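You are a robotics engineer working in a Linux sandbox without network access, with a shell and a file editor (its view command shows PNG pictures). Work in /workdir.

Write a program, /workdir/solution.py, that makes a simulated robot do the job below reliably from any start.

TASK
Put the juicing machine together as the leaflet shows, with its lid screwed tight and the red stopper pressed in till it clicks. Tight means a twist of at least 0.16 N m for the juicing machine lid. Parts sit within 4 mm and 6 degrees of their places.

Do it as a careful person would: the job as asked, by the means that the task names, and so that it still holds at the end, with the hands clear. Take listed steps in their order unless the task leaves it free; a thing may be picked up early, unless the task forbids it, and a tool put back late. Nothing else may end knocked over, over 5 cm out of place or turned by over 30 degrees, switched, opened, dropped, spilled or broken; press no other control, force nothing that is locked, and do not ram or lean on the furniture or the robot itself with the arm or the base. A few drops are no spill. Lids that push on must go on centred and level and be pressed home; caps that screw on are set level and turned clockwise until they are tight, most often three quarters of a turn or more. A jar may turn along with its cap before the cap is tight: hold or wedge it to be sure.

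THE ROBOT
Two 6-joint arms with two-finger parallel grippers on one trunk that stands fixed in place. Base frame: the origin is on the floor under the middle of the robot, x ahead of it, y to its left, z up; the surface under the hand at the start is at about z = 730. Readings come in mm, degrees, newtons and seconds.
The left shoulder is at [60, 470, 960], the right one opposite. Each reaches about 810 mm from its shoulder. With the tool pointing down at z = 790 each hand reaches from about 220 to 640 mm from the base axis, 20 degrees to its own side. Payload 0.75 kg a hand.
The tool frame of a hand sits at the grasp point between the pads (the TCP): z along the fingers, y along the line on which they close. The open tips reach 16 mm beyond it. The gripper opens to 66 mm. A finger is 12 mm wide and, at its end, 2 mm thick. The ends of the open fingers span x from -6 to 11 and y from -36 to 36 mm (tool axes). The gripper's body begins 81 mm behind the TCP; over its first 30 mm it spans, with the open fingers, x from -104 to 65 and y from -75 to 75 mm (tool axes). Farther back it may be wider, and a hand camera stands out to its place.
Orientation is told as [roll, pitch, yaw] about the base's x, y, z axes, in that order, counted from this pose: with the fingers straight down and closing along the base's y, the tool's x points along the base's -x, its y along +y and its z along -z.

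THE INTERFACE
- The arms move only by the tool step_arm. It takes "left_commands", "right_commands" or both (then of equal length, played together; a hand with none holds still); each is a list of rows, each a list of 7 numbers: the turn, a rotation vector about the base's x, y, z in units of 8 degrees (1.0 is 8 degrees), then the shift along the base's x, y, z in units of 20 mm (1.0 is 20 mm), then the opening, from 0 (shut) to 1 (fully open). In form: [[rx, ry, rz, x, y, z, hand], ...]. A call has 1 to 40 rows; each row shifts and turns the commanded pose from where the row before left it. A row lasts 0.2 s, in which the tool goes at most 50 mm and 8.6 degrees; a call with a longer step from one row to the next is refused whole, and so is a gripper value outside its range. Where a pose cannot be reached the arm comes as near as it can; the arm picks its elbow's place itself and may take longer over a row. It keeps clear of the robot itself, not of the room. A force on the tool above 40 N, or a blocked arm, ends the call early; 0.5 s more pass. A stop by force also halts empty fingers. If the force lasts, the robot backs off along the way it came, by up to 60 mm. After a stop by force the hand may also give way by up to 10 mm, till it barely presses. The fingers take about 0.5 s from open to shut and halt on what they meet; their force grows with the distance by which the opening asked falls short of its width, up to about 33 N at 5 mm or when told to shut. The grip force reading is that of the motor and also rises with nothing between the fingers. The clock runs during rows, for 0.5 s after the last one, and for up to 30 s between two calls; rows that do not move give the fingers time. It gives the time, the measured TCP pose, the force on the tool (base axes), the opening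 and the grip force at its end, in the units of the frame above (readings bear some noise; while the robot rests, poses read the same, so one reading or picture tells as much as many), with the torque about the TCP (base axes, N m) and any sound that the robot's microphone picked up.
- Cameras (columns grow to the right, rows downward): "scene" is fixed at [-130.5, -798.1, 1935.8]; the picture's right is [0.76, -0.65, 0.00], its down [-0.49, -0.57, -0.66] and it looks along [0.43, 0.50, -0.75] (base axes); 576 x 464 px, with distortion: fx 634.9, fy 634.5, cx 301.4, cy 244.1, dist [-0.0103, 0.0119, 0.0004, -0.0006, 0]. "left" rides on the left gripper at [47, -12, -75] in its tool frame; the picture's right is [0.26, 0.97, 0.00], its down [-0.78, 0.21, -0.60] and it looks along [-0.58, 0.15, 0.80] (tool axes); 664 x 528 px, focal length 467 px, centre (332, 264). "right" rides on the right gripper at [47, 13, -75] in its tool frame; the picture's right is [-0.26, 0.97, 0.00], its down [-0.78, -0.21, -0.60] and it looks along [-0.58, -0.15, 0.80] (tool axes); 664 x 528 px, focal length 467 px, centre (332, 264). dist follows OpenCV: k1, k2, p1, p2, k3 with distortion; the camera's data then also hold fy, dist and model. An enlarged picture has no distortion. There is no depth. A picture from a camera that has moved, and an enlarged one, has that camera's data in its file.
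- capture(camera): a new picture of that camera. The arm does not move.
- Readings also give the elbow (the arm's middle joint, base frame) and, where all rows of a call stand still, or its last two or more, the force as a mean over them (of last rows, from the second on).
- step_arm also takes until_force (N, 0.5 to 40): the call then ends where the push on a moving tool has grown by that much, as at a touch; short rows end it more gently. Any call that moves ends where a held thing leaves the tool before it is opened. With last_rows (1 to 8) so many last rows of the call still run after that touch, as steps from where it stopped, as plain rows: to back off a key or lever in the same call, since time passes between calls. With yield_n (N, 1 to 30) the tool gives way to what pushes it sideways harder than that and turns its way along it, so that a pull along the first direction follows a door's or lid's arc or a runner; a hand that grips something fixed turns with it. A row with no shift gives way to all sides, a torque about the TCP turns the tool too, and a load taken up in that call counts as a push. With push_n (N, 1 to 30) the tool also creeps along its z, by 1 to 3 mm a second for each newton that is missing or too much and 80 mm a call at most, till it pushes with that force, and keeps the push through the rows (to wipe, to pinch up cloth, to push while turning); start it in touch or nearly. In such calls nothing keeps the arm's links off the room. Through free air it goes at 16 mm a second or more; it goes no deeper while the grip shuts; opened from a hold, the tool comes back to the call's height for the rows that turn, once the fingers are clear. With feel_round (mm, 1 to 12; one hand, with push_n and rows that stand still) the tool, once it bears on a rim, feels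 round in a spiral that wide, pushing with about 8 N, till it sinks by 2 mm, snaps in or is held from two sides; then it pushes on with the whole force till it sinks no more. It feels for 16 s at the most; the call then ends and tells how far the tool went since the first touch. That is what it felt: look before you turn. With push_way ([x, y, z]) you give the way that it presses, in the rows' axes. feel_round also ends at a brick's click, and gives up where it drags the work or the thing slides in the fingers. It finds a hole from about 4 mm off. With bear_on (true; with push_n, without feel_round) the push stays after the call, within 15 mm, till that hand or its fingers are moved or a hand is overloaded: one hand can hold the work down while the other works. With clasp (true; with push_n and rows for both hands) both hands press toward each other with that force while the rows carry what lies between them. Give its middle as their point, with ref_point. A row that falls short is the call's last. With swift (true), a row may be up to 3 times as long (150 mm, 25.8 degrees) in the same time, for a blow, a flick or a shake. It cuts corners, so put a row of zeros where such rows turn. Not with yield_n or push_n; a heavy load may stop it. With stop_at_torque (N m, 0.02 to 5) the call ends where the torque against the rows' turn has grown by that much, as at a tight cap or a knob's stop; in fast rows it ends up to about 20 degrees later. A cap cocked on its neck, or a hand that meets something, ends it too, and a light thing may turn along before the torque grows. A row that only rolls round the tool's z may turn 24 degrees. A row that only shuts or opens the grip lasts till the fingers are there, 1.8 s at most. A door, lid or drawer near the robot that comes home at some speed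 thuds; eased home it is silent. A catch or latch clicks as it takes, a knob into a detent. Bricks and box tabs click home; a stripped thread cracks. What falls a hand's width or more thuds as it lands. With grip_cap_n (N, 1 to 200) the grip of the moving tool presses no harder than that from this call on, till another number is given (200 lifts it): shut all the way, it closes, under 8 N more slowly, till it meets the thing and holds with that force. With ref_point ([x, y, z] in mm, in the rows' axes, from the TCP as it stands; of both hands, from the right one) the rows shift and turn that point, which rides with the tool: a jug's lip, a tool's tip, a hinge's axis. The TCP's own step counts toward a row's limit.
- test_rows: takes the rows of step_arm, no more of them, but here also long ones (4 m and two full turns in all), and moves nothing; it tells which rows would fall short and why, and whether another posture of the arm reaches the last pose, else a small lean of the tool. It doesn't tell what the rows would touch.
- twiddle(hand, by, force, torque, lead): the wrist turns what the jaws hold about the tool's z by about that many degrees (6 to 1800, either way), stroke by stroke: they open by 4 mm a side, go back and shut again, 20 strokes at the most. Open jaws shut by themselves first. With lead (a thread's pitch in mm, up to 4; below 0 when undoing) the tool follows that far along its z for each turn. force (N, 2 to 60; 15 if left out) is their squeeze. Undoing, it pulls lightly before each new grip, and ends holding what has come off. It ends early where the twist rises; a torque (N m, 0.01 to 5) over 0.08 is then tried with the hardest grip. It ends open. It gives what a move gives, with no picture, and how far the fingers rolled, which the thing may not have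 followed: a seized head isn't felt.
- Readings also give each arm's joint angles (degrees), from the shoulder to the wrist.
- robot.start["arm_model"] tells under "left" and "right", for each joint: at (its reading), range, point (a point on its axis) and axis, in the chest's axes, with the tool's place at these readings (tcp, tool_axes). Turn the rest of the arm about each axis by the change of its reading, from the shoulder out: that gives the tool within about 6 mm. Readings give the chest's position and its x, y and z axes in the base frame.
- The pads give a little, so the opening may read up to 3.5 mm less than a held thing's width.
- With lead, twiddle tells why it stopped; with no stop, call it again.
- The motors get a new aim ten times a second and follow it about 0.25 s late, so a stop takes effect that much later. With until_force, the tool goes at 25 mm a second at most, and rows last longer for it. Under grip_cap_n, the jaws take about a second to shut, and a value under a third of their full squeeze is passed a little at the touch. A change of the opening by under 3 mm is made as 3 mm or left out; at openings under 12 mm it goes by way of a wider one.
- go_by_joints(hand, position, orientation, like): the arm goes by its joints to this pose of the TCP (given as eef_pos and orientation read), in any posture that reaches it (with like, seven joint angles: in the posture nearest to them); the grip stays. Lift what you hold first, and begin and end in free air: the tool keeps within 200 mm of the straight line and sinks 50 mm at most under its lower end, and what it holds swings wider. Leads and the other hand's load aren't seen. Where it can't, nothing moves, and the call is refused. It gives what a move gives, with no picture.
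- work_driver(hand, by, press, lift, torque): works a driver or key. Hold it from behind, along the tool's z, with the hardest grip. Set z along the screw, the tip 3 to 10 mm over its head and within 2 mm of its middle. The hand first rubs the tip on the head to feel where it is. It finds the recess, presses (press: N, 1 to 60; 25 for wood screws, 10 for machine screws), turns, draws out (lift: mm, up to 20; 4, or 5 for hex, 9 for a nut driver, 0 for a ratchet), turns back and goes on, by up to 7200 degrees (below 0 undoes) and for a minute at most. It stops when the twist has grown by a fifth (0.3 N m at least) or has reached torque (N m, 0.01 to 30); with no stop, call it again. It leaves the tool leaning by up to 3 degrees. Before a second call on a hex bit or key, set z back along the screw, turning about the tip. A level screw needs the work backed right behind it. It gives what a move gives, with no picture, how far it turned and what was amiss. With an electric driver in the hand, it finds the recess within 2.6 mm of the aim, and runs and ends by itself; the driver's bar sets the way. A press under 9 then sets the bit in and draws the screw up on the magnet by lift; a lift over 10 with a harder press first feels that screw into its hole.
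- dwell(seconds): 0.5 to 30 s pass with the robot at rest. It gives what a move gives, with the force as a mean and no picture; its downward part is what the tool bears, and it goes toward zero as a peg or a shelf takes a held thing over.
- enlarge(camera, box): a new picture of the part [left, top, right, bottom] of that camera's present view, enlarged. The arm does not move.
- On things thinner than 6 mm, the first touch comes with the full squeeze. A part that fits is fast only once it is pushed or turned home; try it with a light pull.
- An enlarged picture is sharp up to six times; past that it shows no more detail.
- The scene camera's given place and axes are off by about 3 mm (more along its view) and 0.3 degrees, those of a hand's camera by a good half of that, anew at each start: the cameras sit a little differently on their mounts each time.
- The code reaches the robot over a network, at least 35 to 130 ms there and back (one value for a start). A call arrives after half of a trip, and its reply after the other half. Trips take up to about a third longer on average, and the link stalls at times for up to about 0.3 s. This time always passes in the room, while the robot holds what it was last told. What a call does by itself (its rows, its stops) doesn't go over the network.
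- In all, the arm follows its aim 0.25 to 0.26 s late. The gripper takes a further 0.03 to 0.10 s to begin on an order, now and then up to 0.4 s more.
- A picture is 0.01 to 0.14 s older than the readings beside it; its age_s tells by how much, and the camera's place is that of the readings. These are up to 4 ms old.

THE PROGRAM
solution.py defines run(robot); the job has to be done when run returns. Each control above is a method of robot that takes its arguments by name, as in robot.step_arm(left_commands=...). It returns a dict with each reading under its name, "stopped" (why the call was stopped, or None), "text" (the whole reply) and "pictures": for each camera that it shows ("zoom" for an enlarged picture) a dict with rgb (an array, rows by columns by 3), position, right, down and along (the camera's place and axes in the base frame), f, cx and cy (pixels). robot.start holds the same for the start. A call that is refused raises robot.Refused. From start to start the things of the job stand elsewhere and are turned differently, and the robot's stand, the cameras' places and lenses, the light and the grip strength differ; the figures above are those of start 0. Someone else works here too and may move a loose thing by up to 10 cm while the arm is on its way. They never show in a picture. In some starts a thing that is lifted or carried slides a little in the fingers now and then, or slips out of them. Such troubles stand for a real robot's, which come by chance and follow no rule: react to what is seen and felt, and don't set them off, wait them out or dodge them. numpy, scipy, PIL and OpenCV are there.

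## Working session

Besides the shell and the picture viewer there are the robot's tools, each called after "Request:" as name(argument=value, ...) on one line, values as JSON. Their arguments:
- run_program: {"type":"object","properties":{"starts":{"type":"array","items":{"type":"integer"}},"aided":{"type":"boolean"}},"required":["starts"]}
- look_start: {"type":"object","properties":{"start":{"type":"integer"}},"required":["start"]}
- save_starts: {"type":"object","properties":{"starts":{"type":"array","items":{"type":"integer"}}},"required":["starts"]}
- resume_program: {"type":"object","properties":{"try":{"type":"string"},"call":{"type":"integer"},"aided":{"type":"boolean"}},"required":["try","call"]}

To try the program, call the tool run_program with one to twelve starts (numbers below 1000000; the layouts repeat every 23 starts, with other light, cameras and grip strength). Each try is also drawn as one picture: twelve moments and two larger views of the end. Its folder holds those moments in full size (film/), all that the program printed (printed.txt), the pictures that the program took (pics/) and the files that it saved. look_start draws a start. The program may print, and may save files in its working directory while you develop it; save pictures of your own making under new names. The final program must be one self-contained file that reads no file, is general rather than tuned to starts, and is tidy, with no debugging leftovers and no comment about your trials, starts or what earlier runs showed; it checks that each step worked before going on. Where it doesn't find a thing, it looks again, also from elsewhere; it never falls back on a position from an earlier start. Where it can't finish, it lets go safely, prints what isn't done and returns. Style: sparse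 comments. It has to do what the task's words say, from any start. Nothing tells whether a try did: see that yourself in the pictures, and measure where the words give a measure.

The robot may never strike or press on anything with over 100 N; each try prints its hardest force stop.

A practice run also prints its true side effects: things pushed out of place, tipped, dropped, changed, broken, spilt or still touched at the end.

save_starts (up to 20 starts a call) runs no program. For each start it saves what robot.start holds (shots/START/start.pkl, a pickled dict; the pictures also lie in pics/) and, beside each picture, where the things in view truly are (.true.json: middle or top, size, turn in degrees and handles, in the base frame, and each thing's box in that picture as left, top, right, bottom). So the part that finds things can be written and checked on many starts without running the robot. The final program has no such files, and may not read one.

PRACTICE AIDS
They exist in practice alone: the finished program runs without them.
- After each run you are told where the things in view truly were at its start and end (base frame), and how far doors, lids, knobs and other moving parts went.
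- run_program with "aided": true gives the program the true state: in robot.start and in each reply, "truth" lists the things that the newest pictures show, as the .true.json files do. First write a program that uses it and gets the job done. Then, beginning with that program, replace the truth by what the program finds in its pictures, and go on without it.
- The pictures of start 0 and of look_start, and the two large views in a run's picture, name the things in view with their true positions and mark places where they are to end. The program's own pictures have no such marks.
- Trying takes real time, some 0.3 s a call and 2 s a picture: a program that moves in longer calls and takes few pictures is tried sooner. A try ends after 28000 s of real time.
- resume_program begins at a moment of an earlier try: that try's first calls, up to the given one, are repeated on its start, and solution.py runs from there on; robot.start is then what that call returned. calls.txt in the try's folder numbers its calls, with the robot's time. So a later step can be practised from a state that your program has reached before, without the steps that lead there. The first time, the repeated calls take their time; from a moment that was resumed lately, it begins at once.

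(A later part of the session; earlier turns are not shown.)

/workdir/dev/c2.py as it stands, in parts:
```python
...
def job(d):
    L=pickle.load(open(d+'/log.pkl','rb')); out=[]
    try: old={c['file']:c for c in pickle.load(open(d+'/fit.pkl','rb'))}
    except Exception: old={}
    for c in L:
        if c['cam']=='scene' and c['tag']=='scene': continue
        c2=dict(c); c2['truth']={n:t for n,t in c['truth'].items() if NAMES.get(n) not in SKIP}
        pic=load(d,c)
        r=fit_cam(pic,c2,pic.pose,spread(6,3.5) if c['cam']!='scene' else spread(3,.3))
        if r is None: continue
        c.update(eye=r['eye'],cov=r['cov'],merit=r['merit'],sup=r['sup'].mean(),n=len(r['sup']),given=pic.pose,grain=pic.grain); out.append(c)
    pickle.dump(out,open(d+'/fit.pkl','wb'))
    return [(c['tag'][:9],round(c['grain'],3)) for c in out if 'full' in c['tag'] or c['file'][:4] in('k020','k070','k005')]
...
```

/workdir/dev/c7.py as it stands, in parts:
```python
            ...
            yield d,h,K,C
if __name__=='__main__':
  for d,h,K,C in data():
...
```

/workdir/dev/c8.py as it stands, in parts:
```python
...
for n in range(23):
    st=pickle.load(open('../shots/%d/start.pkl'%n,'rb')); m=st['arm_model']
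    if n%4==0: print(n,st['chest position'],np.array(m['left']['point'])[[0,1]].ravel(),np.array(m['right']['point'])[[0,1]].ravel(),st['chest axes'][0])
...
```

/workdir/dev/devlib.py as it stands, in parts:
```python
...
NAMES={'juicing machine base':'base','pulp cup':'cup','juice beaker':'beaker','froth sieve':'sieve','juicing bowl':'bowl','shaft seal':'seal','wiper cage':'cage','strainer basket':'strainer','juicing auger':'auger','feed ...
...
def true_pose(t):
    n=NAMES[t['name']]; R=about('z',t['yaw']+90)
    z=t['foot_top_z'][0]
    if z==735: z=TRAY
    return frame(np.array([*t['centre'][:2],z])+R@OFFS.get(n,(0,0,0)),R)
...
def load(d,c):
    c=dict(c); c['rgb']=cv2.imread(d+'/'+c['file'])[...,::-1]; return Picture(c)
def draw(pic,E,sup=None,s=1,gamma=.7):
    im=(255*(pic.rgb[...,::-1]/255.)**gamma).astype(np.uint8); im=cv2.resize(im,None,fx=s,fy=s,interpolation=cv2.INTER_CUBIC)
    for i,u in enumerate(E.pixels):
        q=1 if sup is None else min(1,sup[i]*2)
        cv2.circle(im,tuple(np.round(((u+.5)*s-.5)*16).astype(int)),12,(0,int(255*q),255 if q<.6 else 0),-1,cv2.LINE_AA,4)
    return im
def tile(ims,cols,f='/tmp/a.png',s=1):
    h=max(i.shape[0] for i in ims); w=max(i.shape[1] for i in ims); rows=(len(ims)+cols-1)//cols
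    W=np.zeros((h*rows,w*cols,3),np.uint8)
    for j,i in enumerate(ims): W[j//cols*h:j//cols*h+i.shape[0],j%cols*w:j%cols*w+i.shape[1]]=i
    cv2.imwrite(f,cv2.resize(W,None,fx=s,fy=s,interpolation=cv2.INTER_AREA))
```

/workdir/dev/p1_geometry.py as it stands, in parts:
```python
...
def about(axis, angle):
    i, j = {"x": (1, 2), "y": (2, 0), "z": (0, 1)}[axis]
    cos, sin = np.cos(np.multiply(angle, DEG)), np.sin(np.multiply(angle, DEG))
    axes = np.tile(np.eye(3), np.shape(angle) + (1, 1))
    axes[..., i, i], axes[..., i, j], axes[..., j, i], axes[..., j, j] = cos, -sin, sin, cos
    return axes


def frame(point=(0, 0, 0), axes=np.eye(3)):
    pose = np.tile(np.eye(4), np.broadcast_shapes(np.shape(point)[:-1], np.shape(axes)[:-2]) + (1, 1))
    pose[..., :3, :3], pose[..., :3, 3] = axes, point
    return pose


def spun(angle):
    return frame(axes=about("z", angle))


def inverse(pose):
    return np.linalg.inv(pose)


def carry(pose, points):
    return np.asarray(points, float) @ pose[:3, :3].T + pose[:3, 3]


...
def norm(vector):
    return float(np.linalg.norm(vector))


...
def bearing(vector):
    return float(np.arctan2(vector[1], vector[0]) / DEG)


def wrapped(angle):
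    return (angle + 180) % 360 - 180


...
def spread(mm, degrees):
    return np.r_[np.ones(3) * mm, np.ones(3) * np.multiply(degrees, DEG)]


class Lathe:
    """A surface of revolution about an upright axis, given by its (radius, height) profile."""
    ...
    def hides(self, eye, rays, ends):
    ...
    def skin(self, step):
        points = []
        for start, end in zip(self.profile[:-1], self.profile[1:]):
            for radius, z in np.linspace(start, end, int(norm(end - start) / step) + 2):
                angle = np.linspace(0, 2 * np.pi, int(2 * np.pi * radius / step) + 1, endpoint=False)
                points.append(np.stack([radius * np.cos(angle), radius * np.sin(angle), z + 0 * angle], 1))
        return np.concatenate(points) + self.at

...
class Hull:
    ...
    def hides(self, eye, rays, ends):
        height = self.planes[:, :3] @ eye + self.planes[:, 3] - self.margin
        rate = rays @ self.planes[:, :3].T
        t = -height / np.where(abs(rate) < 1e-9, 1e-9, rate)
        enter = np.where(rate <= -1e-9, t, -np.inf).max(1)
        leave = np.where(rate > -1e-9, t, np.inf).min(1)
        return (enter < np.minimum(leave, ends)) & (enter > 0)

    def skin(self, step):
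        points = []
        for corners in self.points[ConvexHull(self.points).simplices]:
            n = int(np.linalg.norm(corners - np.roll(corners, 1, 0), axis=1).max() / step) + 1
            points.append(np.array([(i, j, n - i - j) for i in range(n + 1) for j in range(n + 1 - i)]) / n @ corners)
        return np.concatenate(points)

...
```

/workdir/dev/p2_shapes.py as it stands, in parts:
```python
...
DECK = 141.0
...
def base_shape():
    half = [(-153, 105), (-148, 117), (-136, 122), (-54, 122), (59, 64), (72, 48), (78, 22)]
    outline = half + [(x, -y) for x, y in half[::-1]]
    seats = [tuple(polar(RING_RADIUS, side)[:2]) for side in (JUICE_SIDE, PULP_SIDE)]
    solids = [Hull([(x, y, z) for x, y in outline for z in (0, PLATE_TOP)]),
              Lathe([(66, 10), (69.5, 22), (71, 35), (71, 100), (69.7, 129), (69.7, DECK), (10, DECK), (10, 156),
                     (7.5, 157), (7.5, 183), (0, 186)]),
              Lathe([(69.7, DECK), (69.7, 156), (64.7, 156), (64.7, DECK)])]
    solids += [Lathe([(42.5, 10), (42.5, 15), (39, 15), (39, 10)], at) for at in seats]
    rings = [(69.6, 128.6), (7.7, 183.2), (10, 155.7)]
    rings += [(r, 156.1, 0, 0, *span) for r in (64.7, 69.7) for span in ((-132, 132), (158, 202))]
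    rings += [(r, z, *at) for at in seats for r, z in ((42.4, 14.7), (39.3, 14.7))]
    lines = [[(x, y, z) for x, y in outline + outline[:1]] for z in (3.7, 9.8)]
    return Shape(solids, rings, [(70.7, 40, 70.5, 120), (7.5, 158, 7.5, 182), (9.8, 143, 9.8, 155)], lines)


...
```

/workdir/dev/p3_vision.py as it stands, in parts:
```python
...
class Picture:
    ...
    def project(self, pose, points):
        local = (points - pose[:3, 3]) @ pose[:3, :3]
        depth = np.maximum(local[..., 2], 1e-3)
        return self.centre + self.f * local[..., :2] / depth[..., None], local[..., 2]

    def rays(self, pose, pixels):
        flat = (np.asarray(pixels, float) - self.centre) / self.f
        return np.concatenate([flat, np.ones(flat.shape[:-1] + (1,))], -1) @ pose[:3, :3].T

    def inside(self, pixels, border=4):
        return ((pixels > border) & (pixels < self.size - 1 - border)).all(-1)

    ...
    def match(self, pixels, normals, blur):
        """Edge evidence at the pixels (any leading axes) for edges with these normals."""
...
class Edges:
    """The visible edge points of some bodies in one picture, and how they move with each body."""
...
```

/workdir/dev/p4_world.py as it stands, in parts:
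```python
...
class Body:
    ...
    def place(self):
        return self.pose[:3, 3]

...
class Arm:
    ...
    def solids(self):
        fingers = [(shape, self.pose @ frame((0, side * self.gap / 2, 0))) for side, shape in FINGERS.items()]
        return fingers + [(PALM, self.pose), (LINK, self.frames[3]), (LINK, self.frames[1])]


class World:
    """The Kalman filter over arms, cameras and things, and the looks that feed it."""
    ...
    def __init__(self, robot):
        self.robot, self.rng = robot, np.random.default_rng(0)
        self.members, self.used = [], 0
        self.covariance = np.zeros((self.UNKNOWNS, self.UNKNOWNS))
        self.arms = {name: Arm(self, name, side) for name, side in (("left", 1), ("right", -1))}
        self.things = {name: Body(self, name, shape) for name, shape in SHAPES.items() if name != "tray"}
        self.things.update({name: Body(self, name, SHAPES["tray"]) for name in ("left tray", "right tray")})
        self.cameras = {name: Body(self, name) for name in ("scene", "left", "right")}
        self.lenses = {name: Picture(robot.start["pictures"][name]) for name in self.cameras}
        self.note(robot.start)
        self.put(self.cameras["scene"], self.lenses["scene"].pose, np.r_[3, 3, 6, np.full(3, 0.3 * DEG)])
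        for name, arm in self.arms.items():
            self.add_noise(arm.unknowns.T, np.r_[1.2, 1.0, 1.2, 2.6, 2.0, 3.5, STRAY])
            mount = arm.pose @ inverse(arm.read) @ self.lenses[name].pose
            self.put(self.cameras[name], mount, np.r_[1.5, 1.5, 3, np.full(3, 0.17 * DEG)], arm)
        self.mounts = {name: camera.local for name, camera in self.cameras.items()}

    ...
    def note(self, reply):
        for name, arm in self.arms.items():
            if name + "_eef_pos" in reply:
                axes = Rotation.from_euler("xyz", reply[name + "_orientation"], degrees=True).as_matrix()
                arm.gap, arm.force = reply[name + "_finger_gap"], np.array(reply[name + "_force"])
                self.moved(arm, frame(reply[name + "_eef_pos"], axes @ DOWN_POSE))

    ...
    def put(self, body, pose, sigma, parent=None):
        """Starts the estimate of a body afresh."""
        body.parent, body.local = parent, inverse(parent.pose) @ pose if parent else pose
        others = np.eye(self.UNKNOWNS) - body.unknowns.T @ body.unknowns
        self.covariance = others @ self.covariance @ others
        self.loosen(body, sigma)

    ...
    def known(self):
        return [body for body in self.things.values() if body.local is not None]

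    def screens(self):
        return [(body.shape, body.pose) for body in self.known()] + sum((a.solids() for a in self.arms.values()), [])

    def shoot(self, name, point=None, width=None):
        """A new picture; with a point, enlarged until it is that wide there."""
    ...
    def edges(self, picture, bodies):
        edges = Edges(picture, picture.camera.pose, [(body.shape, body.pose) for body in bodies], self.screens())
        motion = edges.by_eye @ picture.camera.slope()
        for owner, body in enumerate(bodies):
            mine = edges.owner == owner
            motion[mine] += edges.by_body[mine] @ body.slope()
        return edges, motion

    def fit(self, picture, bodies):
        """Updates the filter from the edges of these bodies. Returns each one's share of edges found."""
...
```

View /tmp/a.png

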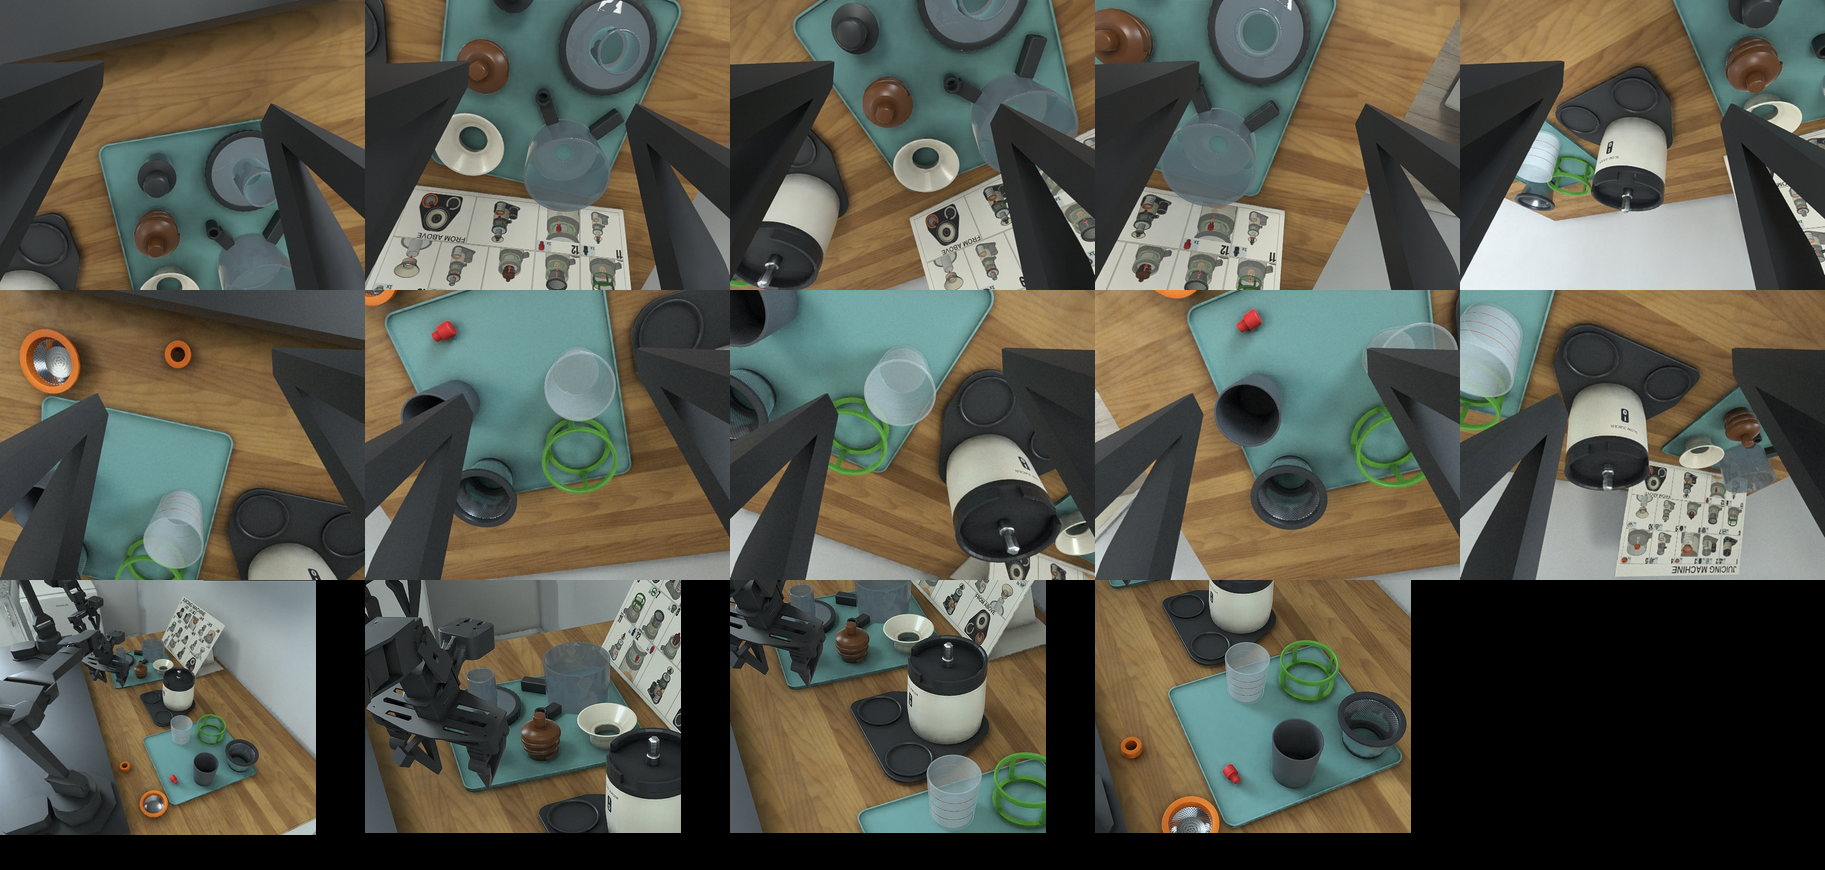

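```bash
cd /workdir/dev; cat > f0.py <<'E'
from devlib import *
class Replay:
    def __init__(s,d):
        s.d=d; s.start=pickle.load(open('../shots/%d/start.pkl'%(int(d.split('start')[1])%23),'rb')); s.log=pickle.load(open(d+'/log.pkl','rb'))
        s.truth={NAMES.get(k,k):t for k,t in s.log[-1]['truth'].items()}
    def use(s,w,c):
        w.note(c['r']); p=dict(c); p['rgb']=cv2.imread(s.d+'/'+c['file'])[...,::-1]; s.next=p
    def capture(s,camera): return {'pictures':{camera:s.next}}
def wname(n): return {'trayL':'left tray','trayR':'right tray'}.get(n,n)
if __name__=='__main__':
  S={}
  for d in sorted(glob.glob('../runs/011_*')):
    r=Replay(d); w=World(r); t0=time.time()
    for n,t in r.truth.items():
        if n!='stopper': w.put(w.things[wname(n)],true_pose(t),spread(.5,(.1,.1,.5 if n in('base','bowl','trayL','trayR') else 0)))
    out=[]
    for c in r.log:
        r.use(w,c); pic=w.shoot(c['cam']); f=w.fit(pic,w.known()); out.append('%.2f'%np.mean(list(f.values()) or [0]))
        eye=pic.camera.pose; L=np.log(pic.rgb+12.); scr=w.screens()
        for b in f:
            P=carry(b.pose,b.shape.skin(7.)); P=P[P[:,2]>b.place[2]+2]; u,z=pic.project(eye,P); k=pic.inside(u); P,u=P[k],u[k]
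            for sh,po in scr:
                if len(P): k=~sh.hides(po,eye[:3,3],P); P,u=P[k],u[k]
            if len(P)>10:
                v=L[u[:,1].astype(int),u[:,0].astype(int)]; S.setdefault(b.name,[]).append(np.median(np.c_[v[:,1],v[:,0]-v[:,1],v[:,1]-v[:,2]],0))
        if 'stopper' in r.truth and c['cam']!='left':
            u,z=pic.project(eye,np.array(r.truth['stopper']['centre']))
            if pic.inside(u) and not any(sh.hides(po,eye[:3,3],np.array([r.truth['stopper']['centre']]),12)[0] for sh,po in scr):
                v=L[int(u[1]),int(u[0])]; S.setdefault('stopper',[]).append([v[1],v[0]-v[1],v[1]-v[2]])
        u,z=pic.project(eye,np.array([[430,y,730.] for y in(-140,140)]+[[250,0,730.]])); 
        for q in u[pic.inside(u)]: v=L[int(q[1]),int(q[0])]; S.setdefault('wood',[]).append([v[1],v[0]-v[1],v[1]-v[2]])
    print(d[-7:],*out,'%.0fs'%(time.time()-t0),w.arms['left'].offsets,w.arms['right'].offsets)
  for n,v in S.items(): v=np.array(v); print(n,len(v),np.median(v,0),np.percentile(v,5,axis=0),np.percentile(v,95,axis=0))
E
python3 f0.py
```

```text
_start0 0.59 0.57 0.46 0.24 0.19 0.00 0.00 0.00 0.00 0.00 0.25 0.00 0.00 0.23 1s [-0.45 -0.38  0.26  0.04 -1.55 -1.08] [ 0. -0.  0. -0. -0.  0.]
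_start1 0.60 0.54 0.20 0.00 0.00 0.22 0.23 0.23 0.37 0.19 0.23 0.00 0.00 0.00 1s [-3.07 -0.82  0.56  5.37 -3.44  0.4 ] [-0.  0.  0.  0.  0.  0.]
start10 0.57 0.57 0.24 0.27 0.00 0.00 0.00 0.00 0.00 0.00 0.22 0.00 0.00 0.00 1s [ 1.46 -0.69  0.62 -3.73 -1.45 -2.9 ] [ 0. -0.  0.  0.  0. -0.]
start11 0.52 0.54 0.22 0.44 0.00 0.00 0.00 0.00 0.00 0.00 0.23 0.00 0.00 0.00 1s [-1.17  0.3  -0.62  2.7   0.65  0.66] [ 0.  0.  0. -0. -0. -0.]
_start2 0.56 0.49 0.31 0.00 0.23 0.00 0.00 0.00 0.00 0.00 0.30 0.23 0.27 0.22 1s [-1.35 -0.34  0.27  2.92 -1.47 -0.83] [-0. -0.  0.  0.  0.  0.]
_start3 0.50 0.52 0.23 0.29 0.19 0.00 0.00 0.00 0.00 0.00 0.00 0.00 0.00 0.00 1s [-0.39  0.34 -1.29  1.2   2.01  1.22] [-0. -0. -0.  0.  0.  0.]
_start4 0.61 0.60 0.43 0.38 0.47 0.00 0.00 0.00 0.00 0.00 0.00 0.00 0.00 0.00 1s [ 1.03 -0.18  0.12 -2.25  0.29  1.77] [ 0. -0. -0. -0. -0.  0.]
_start5 0.53 0.55 0.42 0.31 0.26 0.00 0.00 0.00 0.00 0.00 0.00 0.00 0.00 0.00 1s [-1.25  0.06  0.37  3.17 -0.9  -0.83] [-0.  0. -0. -0.  0. -0.]
_start6 0.61 0.63 0.37 0.21 0.31 0.00 0.00 0.00 0.00 0.00 0.00 0.00 0.00 0.00 1s [ 0.33 -0.24  0.14 -1.42 -1.03  1.47] [-0.  0. -0. -0.  0. -0.]
_start7 0.51 0.53 0.26 0.00 0.31 0.00 0.19 0.00 0.17 0.00 0.26 0.00 0.00 0.20 1s [-1.19 -0.07 -0.2   2.89 -0.39 -5.43] [-0.  0. -0.  0.  0. -0.]
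_start8 0.60 0.58 0.45 0.22 0.30 0.00 0.00 0.00 0.00 0.00 0.34 0.22 0.24 0.00 1s [ 0.9  -0.8   0.45 -3.07 -1.47  4.64] [-0. -0.  0.  0. -0. -0.]
_start9 0.58 0.55 0.31 0.00 0.39 0.00 0.00 0.00 0.00 0.00 0.37 0.25 0.25 0.29 1s [ 0.12 -0.03 -0.04 -1.35 -0.61 -1.24] [ 0. -0. -0.  0.  0. -0.]
base 67 [4.2 0.  0. ] [ 3.98 -0.07 -0.05] [4.47 0.08 0.07]
bowl 61 [ 4.69 -0.14 -0.02] [ 4.34 -0.23 -0.1 ] [ 4.89 -0.08  0.02]
auger 65 [4.3  0.31 0.26] [4.1  0.23 0.19] [4.58 0.36 0.33]
lid 56 [ 4.71 -0.12 -0.03] [ 4.31 -0.22 -0.11] [ 4.98 -0.03  0.02]
hopper 60 [5.23 0.   0.06] [ 4.79 -0.07  0.01] [5.48 0.05 0.12]
pusher 53 [ 4.17 -0.05 -0.01] [ 3.89 -0.15 -0.09] [4.45 0.03 0.06]
left tray 68 [ 4.8  -0.28 -0.  ] [ 4.62 -0.35 -0.07] [ 5.04 -0.19  0.06]
wood 225 [ 4.63 -0.02  0.02] [ 3.88 -0.34 -0.06] [5.12 0.28 0.42]
beaker 29 [ 5.01 -0.08 -0.01] [ 4.87 -0.17 -0.04] [ 5.38 -0.01  0.05]
cage 33 [ 4.88 -0.37  0.39] [ 4.7  -0.44  0.27] [ 5.16 -0.26  0.54]
strainer 26 [ 4.36 -0.05 -0.02] [ 4.13 -0.11 -0.06] [4.77 0.02 0.04]
right tray 36 [ 4.95 -0.29  0.  ] [ 4.8  -0.37 -0.03] [ 5.19 -0.2   0.08]
stopper 46 [4.25 1.04 0.03] [ 3.76 -0.3  -0.03] [5.24 1.23 0.38]
cup 22 [ 4.27 -0.07 -0.05] [ 3.93 -0.13 -0.07] [4.46 0.01 0.04]
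sieve 21 [4.79 0.5  0.54] [4.43 0.39 0.37] [5.01 0.53 0.66]
seal 14 [4.79 0.49 0.61] [ 4.36 -0.23  0.  ] [4.88 0.62 0.84]/workdir/dev/p4_world.py:214: RuntimeWarning: invalid value encountered in sqrt
  scale = np.sqrt(np.diag(self.covariance)) + 1e-9
```

```bash
cd /workdir/dev; sed -i 's/scale = np.sqrt(np.diag(self.covariance)) + 1e-9/scale = np.sqrt(np.abs(np.diag(self.covariance))) + 1e-5/' p4_world.py; cat > f1.py <<'E'
from f0 import *
d='../runs/011_start11'
r=Replay(d); w=World(r)
for n,t in r.truth.items():
    if n!='stopper': w.put(w.things[wname(n)],true_pose(t),spread(.5,(.1,.1,.5 if n in('base','bowl','trayL','trayR') else 0)))
ims=[]
for c in r.log[:12]:
    r.use(w,c); pic=w.shoot(c['cam']); t0=time.time(); f=w.fit(pic,w.known()); print(c['tag'],{b.name:round(v,2) for b,v in f.items()},time.time()-t0)
    ims.append(draw(pic,w.edges(pic,w.known())[0]))
tile(ims,4,s=.7)
E
python3 f1.py
```

```text
lB {'base': np.float64(0.35), 'bowl': np.float64(0.34), 'auger': np.float64(0.45), 'lid': np.float64(0.76), 'hopper': np.float64(0.73), 'pusher': np.float64(0.46), 'left tray': np.float64(0.55)} 0.2570323944091797
lA {'base': np.float64(0.49), 'bowl': np.float64(0.34), 'auger': np.float64(0.4), 'lid': np.float64(0.51), 'hopper': np.float64(0.89), 'left tray': np.float64(0.62)} 0.1184091567993164
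lC {'base': np.float64(0.5), 'bowl': np.float64(0.38), 'auger': np.float64(0.39), 'lid': np.float64(0.49), 'hopper': np.float64(0.79), 'left tray': np.float64(0.61)} 0.11060690879821777
lD {'bowl': np.float64(0.35), 'lid': np.float64(0.58), 'hopper': np.float64(0.91), 'left tray': np.float64(0.64)} 0.11636710166931152
lP {'base': np.float64(0.48), 'beaker': np.float64(0.3), 'cage': np.float64(0.3), 'strainer': np.float64(0.49), 'auger': np.float64(0.52), 'hopper': np.float64(0.72), 'left tray': np.float64(0.51), 'right tray': np.float64(0.5)} 0.11610245704650879
rB {'base': np.float64(0.52), 'beaker': np.float64(0.41), 'cup': np.float64(0.56), 'sieve': np.float64(0.7), 'seal': np.float64(0.72), 'strainer': np.float64(0.88), 'right tray': np.float64(0.81)} 0.2461714744567871
rA {'base': np.float64(0.63), 'beaker': np.float64(0.46), 'cup': np.float64(0.54), 'sieve': np.float64(0.71), 'seal': np.float64(0.77), 'cage': np.float64(0.64), 'strainer': np.float64(0.58), 'right tray': np.float64(0.62)} 0.10397815704345703
rC {'base': np.float64(0.55), 'beaker': np.float64(0.38), 'cup': np.float64(0.58), 'sieve': np.float64(0.72), 'seal': np.float64(0.73), 'cage': np.float64(0.55), 'right tray': np.float64(0.57)} 0.12553930282592773
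rD {'cup': np.float64(0.68), 'sieve': np.float64(0.76), 'strainer': np.float64(0.61), 'right tray': np.float64(0.64)} 0.09770727157592773
rP {'base': np.float64(0.52), 'beaker': np.float64(0.43), 'sieve': np.float64(0.65), 'bowl': np.float64(0.28), 'seal': np.float64(0.75), 'auger': np.float64(0.49), 'hopper': np.float64(0.71), 'left tray': np.float64(0.33), 'right tray': np.float64(0.72)} 0.1287229061126709
scene {'base': np.float64(0.47), 'beaker': np.float64(0.29), 'cup': np.float64(0.6), 'sieve': np.float64(0.48), 'bowl': np.float64(0.31), 'seal': np.float64(0.51), 'cage': np.float64(0.33), 'strainer': np.float64(0.4), 'auger': np.float64(0.25), 'lid': np.float64(0.45), 'hopper': np.float64(0.75), 'pusher': np.float64(0.38), 'left tray': np.float64(0.42), 'right tray': np.float64(0.53)} 0.11227583885192871
tile {'base': np.float64(0.49), 'bowl': np.float64(0.3), 'auger': np.float64(0.35), 'lid': np.float64(0.48), 'hopper': np.float64(0.79), 'pusher': np.float64(0.45), 'left tray': np.float64(0.58), 'right tray': np.float64(0.6)} 0.0358881950378418
```

View /tmp/a.png

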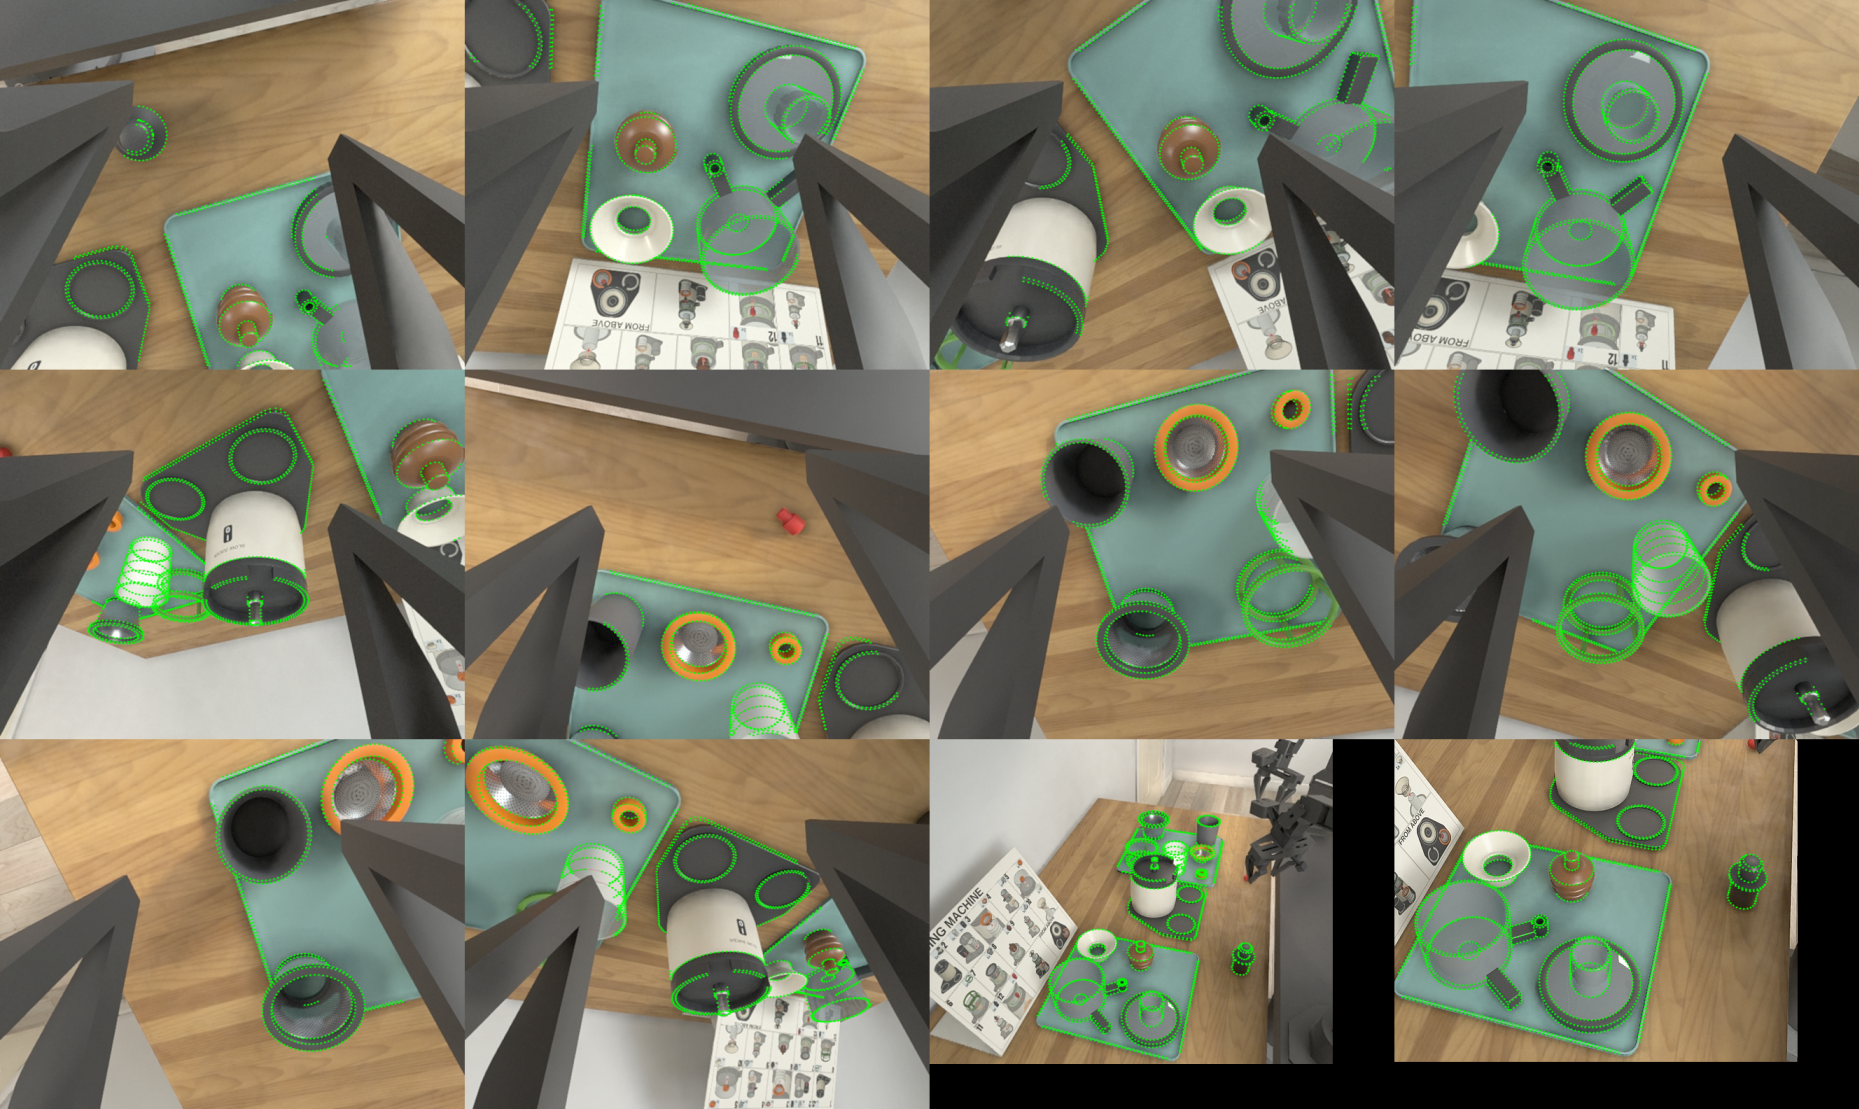

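```bash
cd /workdir/dev; python3 - <<'E'
s=open('p2_shapes.py').read()
s=s.replace("""Lathe([(66, 10), (69.5, 22), (71, 35), (71, 100), (69.7, 129), (69.7, DECK), (10, DECK), (10, 156),
                     (7.5, 157), (7.5, 183), (0, 186)]),
              Lathe([(69.7, DECK), (69.7, 156), (64.7, 156), (64.7, DECK)])]""","""Lathe([(66, 10), (69.4, 22), (69.4, DECK), (9.6, DECK), (9.6, 156), (7.3, 157), (7.3, 183), (0, 186)]),
              Lathe([(69.4, DECK), (69.4, 156), (65, 156), (65, DECK)])]""")
open('p2_shapes.py','w').write(s)
E
cat > p6_find.py <<'E'
# ---------------------------------------------------------------- finding things

# Colours as log green, log red over green and log green over blue.
PAINT = {"beaker": (5.1, -0.08, 0.0), "cup": (4.2, -0.05, -0.02), "sieve": (4.8, 0.6, 0.7), "bowl": (4.7, -0.13, -0.03),
         "seal": (4.8, 0.6, 0.7), "cage": (4.85, -0.37, 0.5), "strainer": (4.3, -0.04, -0.02), "auger": (4.3, 0.31, 0.26),
         "lid": (4.6, -0.1, -0.03), "hopper": (5.25, 0.0, 0.06), "pusher": (4.15, -0.03, -0.01),
         "stopper": (3.95, 1.1, 0.05), "left tray": (4.85, -0.28, 0.0), "right tray": (4.85, -0.28, 0.0)}
LYING = frame((-16, 0, 11), about("y", 90))
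KEYED = ("base", "bowl", "left tray", "right tray")


class View:
    """A picture kept together with the pose that its camera had."""

    def __init__(self, world, picture):
        self.picture, self.eye = picture, picture.camera.pose
        level = np.log(cv2.blur(picture.rgb, (3, 3)).astype(np.float32) + 12)
        self.tint = np.dstack([level[..., 1], level[..., 0] - level[..., 1], level[..., 1] - level[..., 2]])
        cells = np.moveaxis(np.indices(picture.size // 8 + 1), 0, 2).reshape(-1, 2) * 8 + 4
        far = self.eye[:3, 3] + 3000 * picture.rays(self.eye, cells)
        hidden = np.any([shape.hides(pose, self.eye[:3, 3], far)
                         for arm in world.arms.values() for shape, pose in arm.solids()], axis=0)
        self.free = ~hidden.reshape(picture.size // 8 + 1)

    def sample(self, poses, points):
        pixels, depth = self.picture.project(self.eye, points @ poses[:, :3, :3].transpose(0, 2, 1) + poses[:, None, :3, 3])
        whole = np.clip(pixels, 0, self.picture.size - 1).astype(np.int32)
        return pixels, whole, self.picture.inside(pixels) & (depth > 40) & self.free[whole[..., 0] // 8, whole[..., 1] // 8]

    def evidence(self, body, poses, coarse):
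        """How well the body would explain the picture at each pose, and how much of it would show."""
        shape, rng = body.shape, np.random.default_rng(0)
        score, shown = np.zeros((2, len(poses)))
        middles, depth = self.picture.project(self.eye, poses[:, :3, :3] @ shape.middle + poses[:, :3, 3])
        chosen = (depth > 60) & self.picture.inside(middles, -40)
        if not chosen.any():
            return score, shown
        poses = poses[chosen]
        eyes = np.einsum("nji,nj->ni", poses[:, :3, :3], self.eye[:3, 3] - poses[:, :3, 3])
        if body.name not in KEYED:
            poses = poses @ spun(np.arctan2(eyes[:, 1], eyes[:, 0]) / DEG)
            eyes = np.c_[np.hypot(eyes[:, 0], eyes[:, 1]), 0 * eyes[:, 0], eyes[:, 2]]
        eye = np.median(eyes, axis=0)
        points, tangents, _ = shape.edges(eye, shape.size / 20)
        seen = rng.permutation(np.flatnonzero(~shape.hides(frame(), eye, points)))[:50 if coarse else 250]
        pixels, _, free = self.sample(poses, points[seen])
        along = self.sample(poses, points[seen] + tangents[seen])[0] - pixels
        blur = (3 if self.picture.f / np.median(depth[chosen]) < 1.3 else 6) if coarse else 1.5
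        edge = self.picture.match(pixels, along[..., ::-1] * (1, -1), blur) * (blur / 1.5) ** 0.5
        score[chosen], shown[chosen] = (edge * free).mean(1), free.mean(1)
        if body.name in PAINT:
            points = rng.permutation(shape.skin(SKIN_STEP))[:120]
            _, whole, free = self.sample(poses, points[~shape.hides(frame(), eye, points)][:16 if coarse else 60])
            tolerance = np.r_[0.45, 0.09 + 0.2 * np.abs(PAINT[body.name][1:])]
            off = ((self.tint[whole[..., 1], whole[..., 0]] - PAINT[body.name]) / tolerance) ** 2
            score[chosen] += 0.3 * ((np.exp(-0.5 * off.sum(2)) - 0.3) * free).mean(1)
        return score, shown


def floor_under(world, points):
    height = np.full(len(points), TABLE)
    for tray in (world.things["left tray"], world.things["right tray"]):
        if tray.local is not None:
            height[(np.abs(carry(inverse(tray.pose), points)[:, :2]) < (172, 157)).all(1)] = TRAY
    return height


def likeliest(world, body, views, xs, ys):
    """The resting pose within these bounds that best explains the views, its score and the next best one's."""
    stance = LYING if body.name == "stopper" else frame()
    free_turn = body.name in ("stopper", "bowl")
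    large = body.name in KEYED and not free_turn

    def rate(spots, yaw, coarse):
        points = np.c_[spots, np.zeros(len(spots))]
        points[:, 2] = TABLE if large else floor_under(world, points)
        poses = frame(points, about("z", yaw)) @ stance
        score, shown = np.sum([view.evidence(body, poses, coarse) for view in views], axis=0)
        return score / (shown + 0.6), poses

    def grid(xs, ys, step):
        return np.stack(np.meshgrid(np.arange(*xs, step), np.arange(*ys, step)), 2).reshape(-1, 2)

    spots = grid(xs, ys, 6.0 if large else 5.0)
    for other in world.known():
        if other is not body and "tray" not in other.name and not other.parent and not large:
            spots = spots[np.linalg.norm(spots - carry(other.pose, other.shape.middle * UP)[:2], axis=1)
                          > min(other.shape.radius, 55)]
    rough = np.max([rate(spots, yaw, True)[0] for yaw in ((-6, -3, 0, 3, 6) if large else (0,))], axis=0)
    results = []
    for _ in range(4):
        spot, yaw = spots[rough.argmax()], 0.0
        rough[np.linalg.norm(spots - spot, axis=1) < 20] = -1
        rounds = [(6, 1.5, [0])] if body.name not in KEYED + ("stopper",) else [(6, 2.0, range(-9, 10, 2)), (2, 1.0, (-1, 0, 1))]
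        if free_turn:
            rounds = [(6, 2.0, [0]), (3, 3.0, range(0, 360, 10)), (3, 1.5, (-6, -3, 0, 3, 6))]
        for reach, step, turns in rounds:
            near = spot + grid((-reach, reach + 0.1), (-reach, reach + 0.1), step)
            scores, poses = map(np.array, zip(*(rate(near, yaw + more, False) for more in turns)))
            i, j = np.unravel_index(scores.argmax(), scores.shape)
            spot, yaw = near[j], yaw + turns[i]
        results.append((scores[i, j], poses[i, j]))
    score, pose = max(results, key=lambda result: result[0])
    return pose, score, max([s for s, p in results if norm(p[:3, 3] - pose[:3, 3]) > 25], default=0)
E
cat > f2.py <<'E'
from f0 import *
for d in sorted(glob.glob('../runs/011_*'))[int(sys.argv[1])::int(sys.argv[2])]:
    r=Replay(d); w=World(r); t0=time.time(); L={}
    for c in r.log: L.setdefault(c['tag'],[]).append(c)
    def shot(c): r.use(w,c); return w.shoot(c['cam'])
    V=[View(w,shot(c)) for c in L['tile']]; out=[]
    def rep(n,pose,s,s2):
        k={'left tray':'trayL','right tray':'trayR'}.get(n,n); e=''
        if k in r.truth:
            t=r.truth[k]
            if n=='stopper': e='%.0f/%.0f'%(norm(carry(pose,(0,0,16))-t['centre']),wrapped(bearing(pose[:,2])-t['yaw']))
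            else: e='%.0f'%norm((pose-true_pose(t))[:3,3])+('/%.0f'%wrapped(bearing(pose[:,0])-t['yaw']-90) if n in KEYED else '')
        out.append('%s %d:%d e%s'%(n[:6],100*s,100*s2,e))
    for n,xs,ys in (('base',(450,660),(-110,140)),('left tray',(450,600),(220,490)),('right tray',(450,600),(-440,-180))):
        b=w.things[n]; pose,s,s2=likeliest(w,b,V,xs,ys); rep(n,pose,s,s2); w.put(b,pose,np.r_[5,5,.3,.002,.002,2*DEG])
        for v in V: w.fit(v.picture,[b])
    V=[View(w,v.picture) for v in V]; t1=time.time()
    for h,names,ys in (('l',('lid','bowl','hopper','auger','pusher'),(60,620)),('r',('sieve','cage','strainer','cup','beaker','seal','stopper'),(-600,-30))):
        W=V[:2] if h=='l' else V[1:]
        for tag in 'PCAB':
            p=shot(L[h+tag][0]); f=w.fit(p,w.known())
            if not f: out.append('NOFIT '+h+tag)
            elif tag!='P': W.append(View(w,p))
        for n in names:
            b=w.things[n]; pose,s,s2=likeliest(w,b,W,(200,730),ys); rep(n,pose,s,s2); w.put(b,pose,np.r_[2,2,.5,.002,.002,0])
    print(d[-7:],' | '.join(out),'%.0fs %.0fs'%(t1-t0,time.time()-t1),flush=True)
E
python3 f2.py 0 2 > /tmp/o1 & python3 f2.py 1 2 > /tmp/o2; wait; cat /tmp/o1 /tmp/o2
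```

```text
_start0 base 30:6 e3/-2 | left t 28:21 e8/0 | right  36:15 e4/0 | lid 30:0 e3 | bowl 26:9 e3/-143 | hopper 50:17 e2 | auger 28:11 e2 | pusher 26:17 e6 | sieve 37:22 e2 | cage 36:10 e2 | strain 43:23 e2 | cup 35:33 e3 | beaker 29:6 e2 | seal 41:5 e1 | stoppe 4:3 e206/-126 3s 15s
start10 base 34:19 e6/0 | left t 21:20 e3/0 | right  25:18 e5/1 | lid 30:13 e2 | bowl 27:4 e2/0 | hopper 41:20 e4 | auger 36:3 e1 | pusher 24:8 e1 | NOFIT rC | sieve 27:18 e3 | cage 18:8 e14 | strain 31:17 e20 | cup 36:36 e20 | beaker 23:5 e15 | seal 28:8 e2 | stoppe 11:7 e12/178 4s 12s
_start2 base 42:5 e4/0 | left t 34:28 e3/0 | right  39:24 e4/0 | lid 30:12 e5 | bowl 22:4 e3/2 | hopper 49:2 e4 | auger 33:9 e4 | pusher 25:19 e4 | sieve 40:8 e5 | cage 36:9 e6 | strain 36:12 e9 | cup 36:21 e7 | beaker 26:8 e7 | seal 41:4 e5 | stoppe 6:6 e75/-134 3s 14s
_start4 base 36:9 e9/-2 | left t 30:23 e8/0 | right  32:17 e15/0 | lid 38:14 e4 | bowl 33:9 e2/-1 | hopper 53:13 e4 | auger 35:2 e4 | pusher 33:20 e5 | sieve 37:11 e11 | cage 28:9 e12 | strain 32:12 e12 | cup 35:13 e12 | beaker 24:0 e11 | seal 39:1 e13 | stoppe 4:3 e165/89 3s 16s
_start6 base 38:10 e9/-1 | left t 22:21 e11/-1 | right  35:22 e10/1 | lid 42:15 e3 | bowl 29:16 e2/-117 | hopper 50:12 e4 | auger 40:4 e4 | pusher 39:7 e4 | sieve 33:21 e6 | cage 29:8 e3 | strain 31:21 e4 | cup 32:27 e401 | beaker 28:10 e4 | seal 33:4 e4 | stoppe 8:2 e8/82 4s 15s
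_start8 base 31:6 e6/-1 | left t 41:32 e3/0 | right  30:17 e5/0 | lid 45:14 e2 | bowl 37:9 e4/0 | hopper 64:18 e4 | auger 42:8 e4 | pusher 36:11 e3 | sieve 51:19 e6 | cage 40:12 e6 | strain 46:15 e6 | cup 43:30 e7 | beaker 35:0 e6 | seal 53:7 e6 | stoppe 6:4 e177/-1 4s 14s
_start1 base 36:9 e7/0 | left t 39:30 e6/0 | right  35:23 e8/1 | lid 34:11 e11 | bowl 26:8 e11/-86 | hopper 56:4 e10 | auger 37:12 e9 | pusher 30:20 e11 | sieve 39:11 e4 | cage 33:9 e1 | strain 34:19 e2 | cup 39:24 e3 | beaker 29:1 e3 | seal 34:3 e7 | stoppe 17:4 e7/-179 3s 15s
start11 base 39:0 e7/-1 | left t 35:18 e7/0 | right  29:15 e6/0 | lid 35:0 e4 | bowl 28:0 e4/0 | hopper 49:5 e8 | auger 30:10 e3 | pusher 24:14 e8 | sieve 39:10 e5 | cage 26:10 e7 | strain 32:0 e7 | cup 30:23 e7 | beaker 18:4 e6 | seal 34:1 e6 | stoppe 8:4 e14/-93 3s 14s
_start3 base 22:8 e21/0 | left t 22:16 e17/0 | right  29:20 e18/2 | lid 27:4 e4 | bowl 23:5 e5/2 | hopper 42:7 e9 | auger 25:4 e7 | pusher 23:5 e6 | NOFIT rB | sieve 32:11 e23 | cage 26:10 e7 | strain 28:18 e24 | cup 27:23 e426 | beaker 18:4 e24 | seal 22:4 e24 | stoppe 9:5 e17/23 3s 12s
_start5 base 35:1 e11/1 | left t 41:31 e8/0 | right  32:20 e9/0 | lid 34:0 e8 | bowl 28:0 e9/-124 | hopper 54:6 e6 | auger 37:9 e8 | pusher 34:21 e6 | sieve 42:19 e4 | cage 38:11 e6 | strain 35:11 e5 | cup 41:29 e4 | beaker 27:1 e7 | seal 35:3 e7 | stoppe 25:5 e8/-179 3s 15s
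_start7 base 37:9 e7/0 | left t 30:24 e8/0 | right  45:31 e5/0 | lid 36:0 e6 | bowl 27:0 e5/-169 | hopper 57:4 e5 | auger 35:7 e6 | pusher 29:19 e6 | sieve 36:24 e5 | cage 39:9 e3 | strain 41:20 e0 | cup 35:29 e2 | beaker 32:3 e4 | seal 42:11 e4 | stoppe 8:5 e93/-19 3s 15s
_start9 base 36:10 e2/-1 | left t 41:30 e3/0 | right  29:16 e4/1 | lid 45:15 e0 | bowl 34:0 e0/1 | hopper 60:19 e2 | auger 40:14 e0 | pusher 38:19 e1 | sieve 45:16 e1 | cage 37:10 e0 | strain 41:15 e0 | cup 41:38 e1 | beaker 29:12 e2 | seal 42:6 e1 | stoppe 7:6 e304/16 3s 15s
```

```bash
cd /workdir/dev; cat > s1.py <<'E'
from devlib import *
ims=[]
for d in sorted(glob.glob('../runs/009_*')):
    C=[]
    for c in pickle.load(open(d+'/fit.pkl','rb')):
        t=c['truth'].get('spout stopper')
        if not t or c['sup']<.3: continue
        pic=load(d,c); u,z=pic.project(c['eye'],np.array(t['centre']))
        if z>0 and pic.inside(u,40) and pic.rgb[int(u[1]),int(u[0]),0]>1.8*pic.rgb[int(u[1]),int(u[0]),1]: C.append((pic.f/z,c,pic,u,t))
    for s,c,pic,u,t in sorted(C,key=lambda a:-a[0])[:4]:
        k=9/s; M=np.array([[k,0,200-k*u[0]],[0,k,200-k*u[1]]]); im=cv2.warpAffine(pic.rgb[...,::-1],M,(400,400),flags=cv2.INTER_CUBIC); im=(255*(im/255.)**.7).astype(np.uint8)
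        P=frame(t['centre'],about('z',t['yaw'])@about('y',-t['tilt']))@frame((0,0,-16))
        E=Edges(pic,c['eye'],[(SHAPES['stopper'],P)],[(SHAPES['stopper'],P)],3)
        for q in E.pixels: cv2.circle(im,tuple(int(v) for v in M@np.r_[q,1]),1,(0,255,0),-1)
        ims.append(im)
    print(t)
tile(ims,4)
E
python3 s1.py
```

```text
{'name': 'spout stopper', 'centre': [260.0, -190.0, 741.0], 'size': [22.0, 22.0, 32.0], 'yaw': -121.0, 'tilt': 90, 'foot_top_z': [730.0, 752.0]}
{'name': 'spout stopper', 'centre': [259.0, -383.0, 741.0], 'size': [22.0, 22.0, 32.0], 'yaw': 104.0, 'tilt': 90, 'foot_top_z': [730.0, 752.0]}
{'name': 'spout stopper', 'centre': [449.0, -392.0, 746.0], 'size': [22.0, 22.0, 32.0], 'yaw': -129.0, 'tilt': 90, 'foot_top_z': [735.0, 757.0]}
{'name': 'spout stopper', 'centre': [423.0, -415.0, 746.0], 'size': [22.0, 22.0, 32.0], 'yaw': 22.0, 'tilt': 90, 'foot_top_z': [735.0, 757.0]}
```

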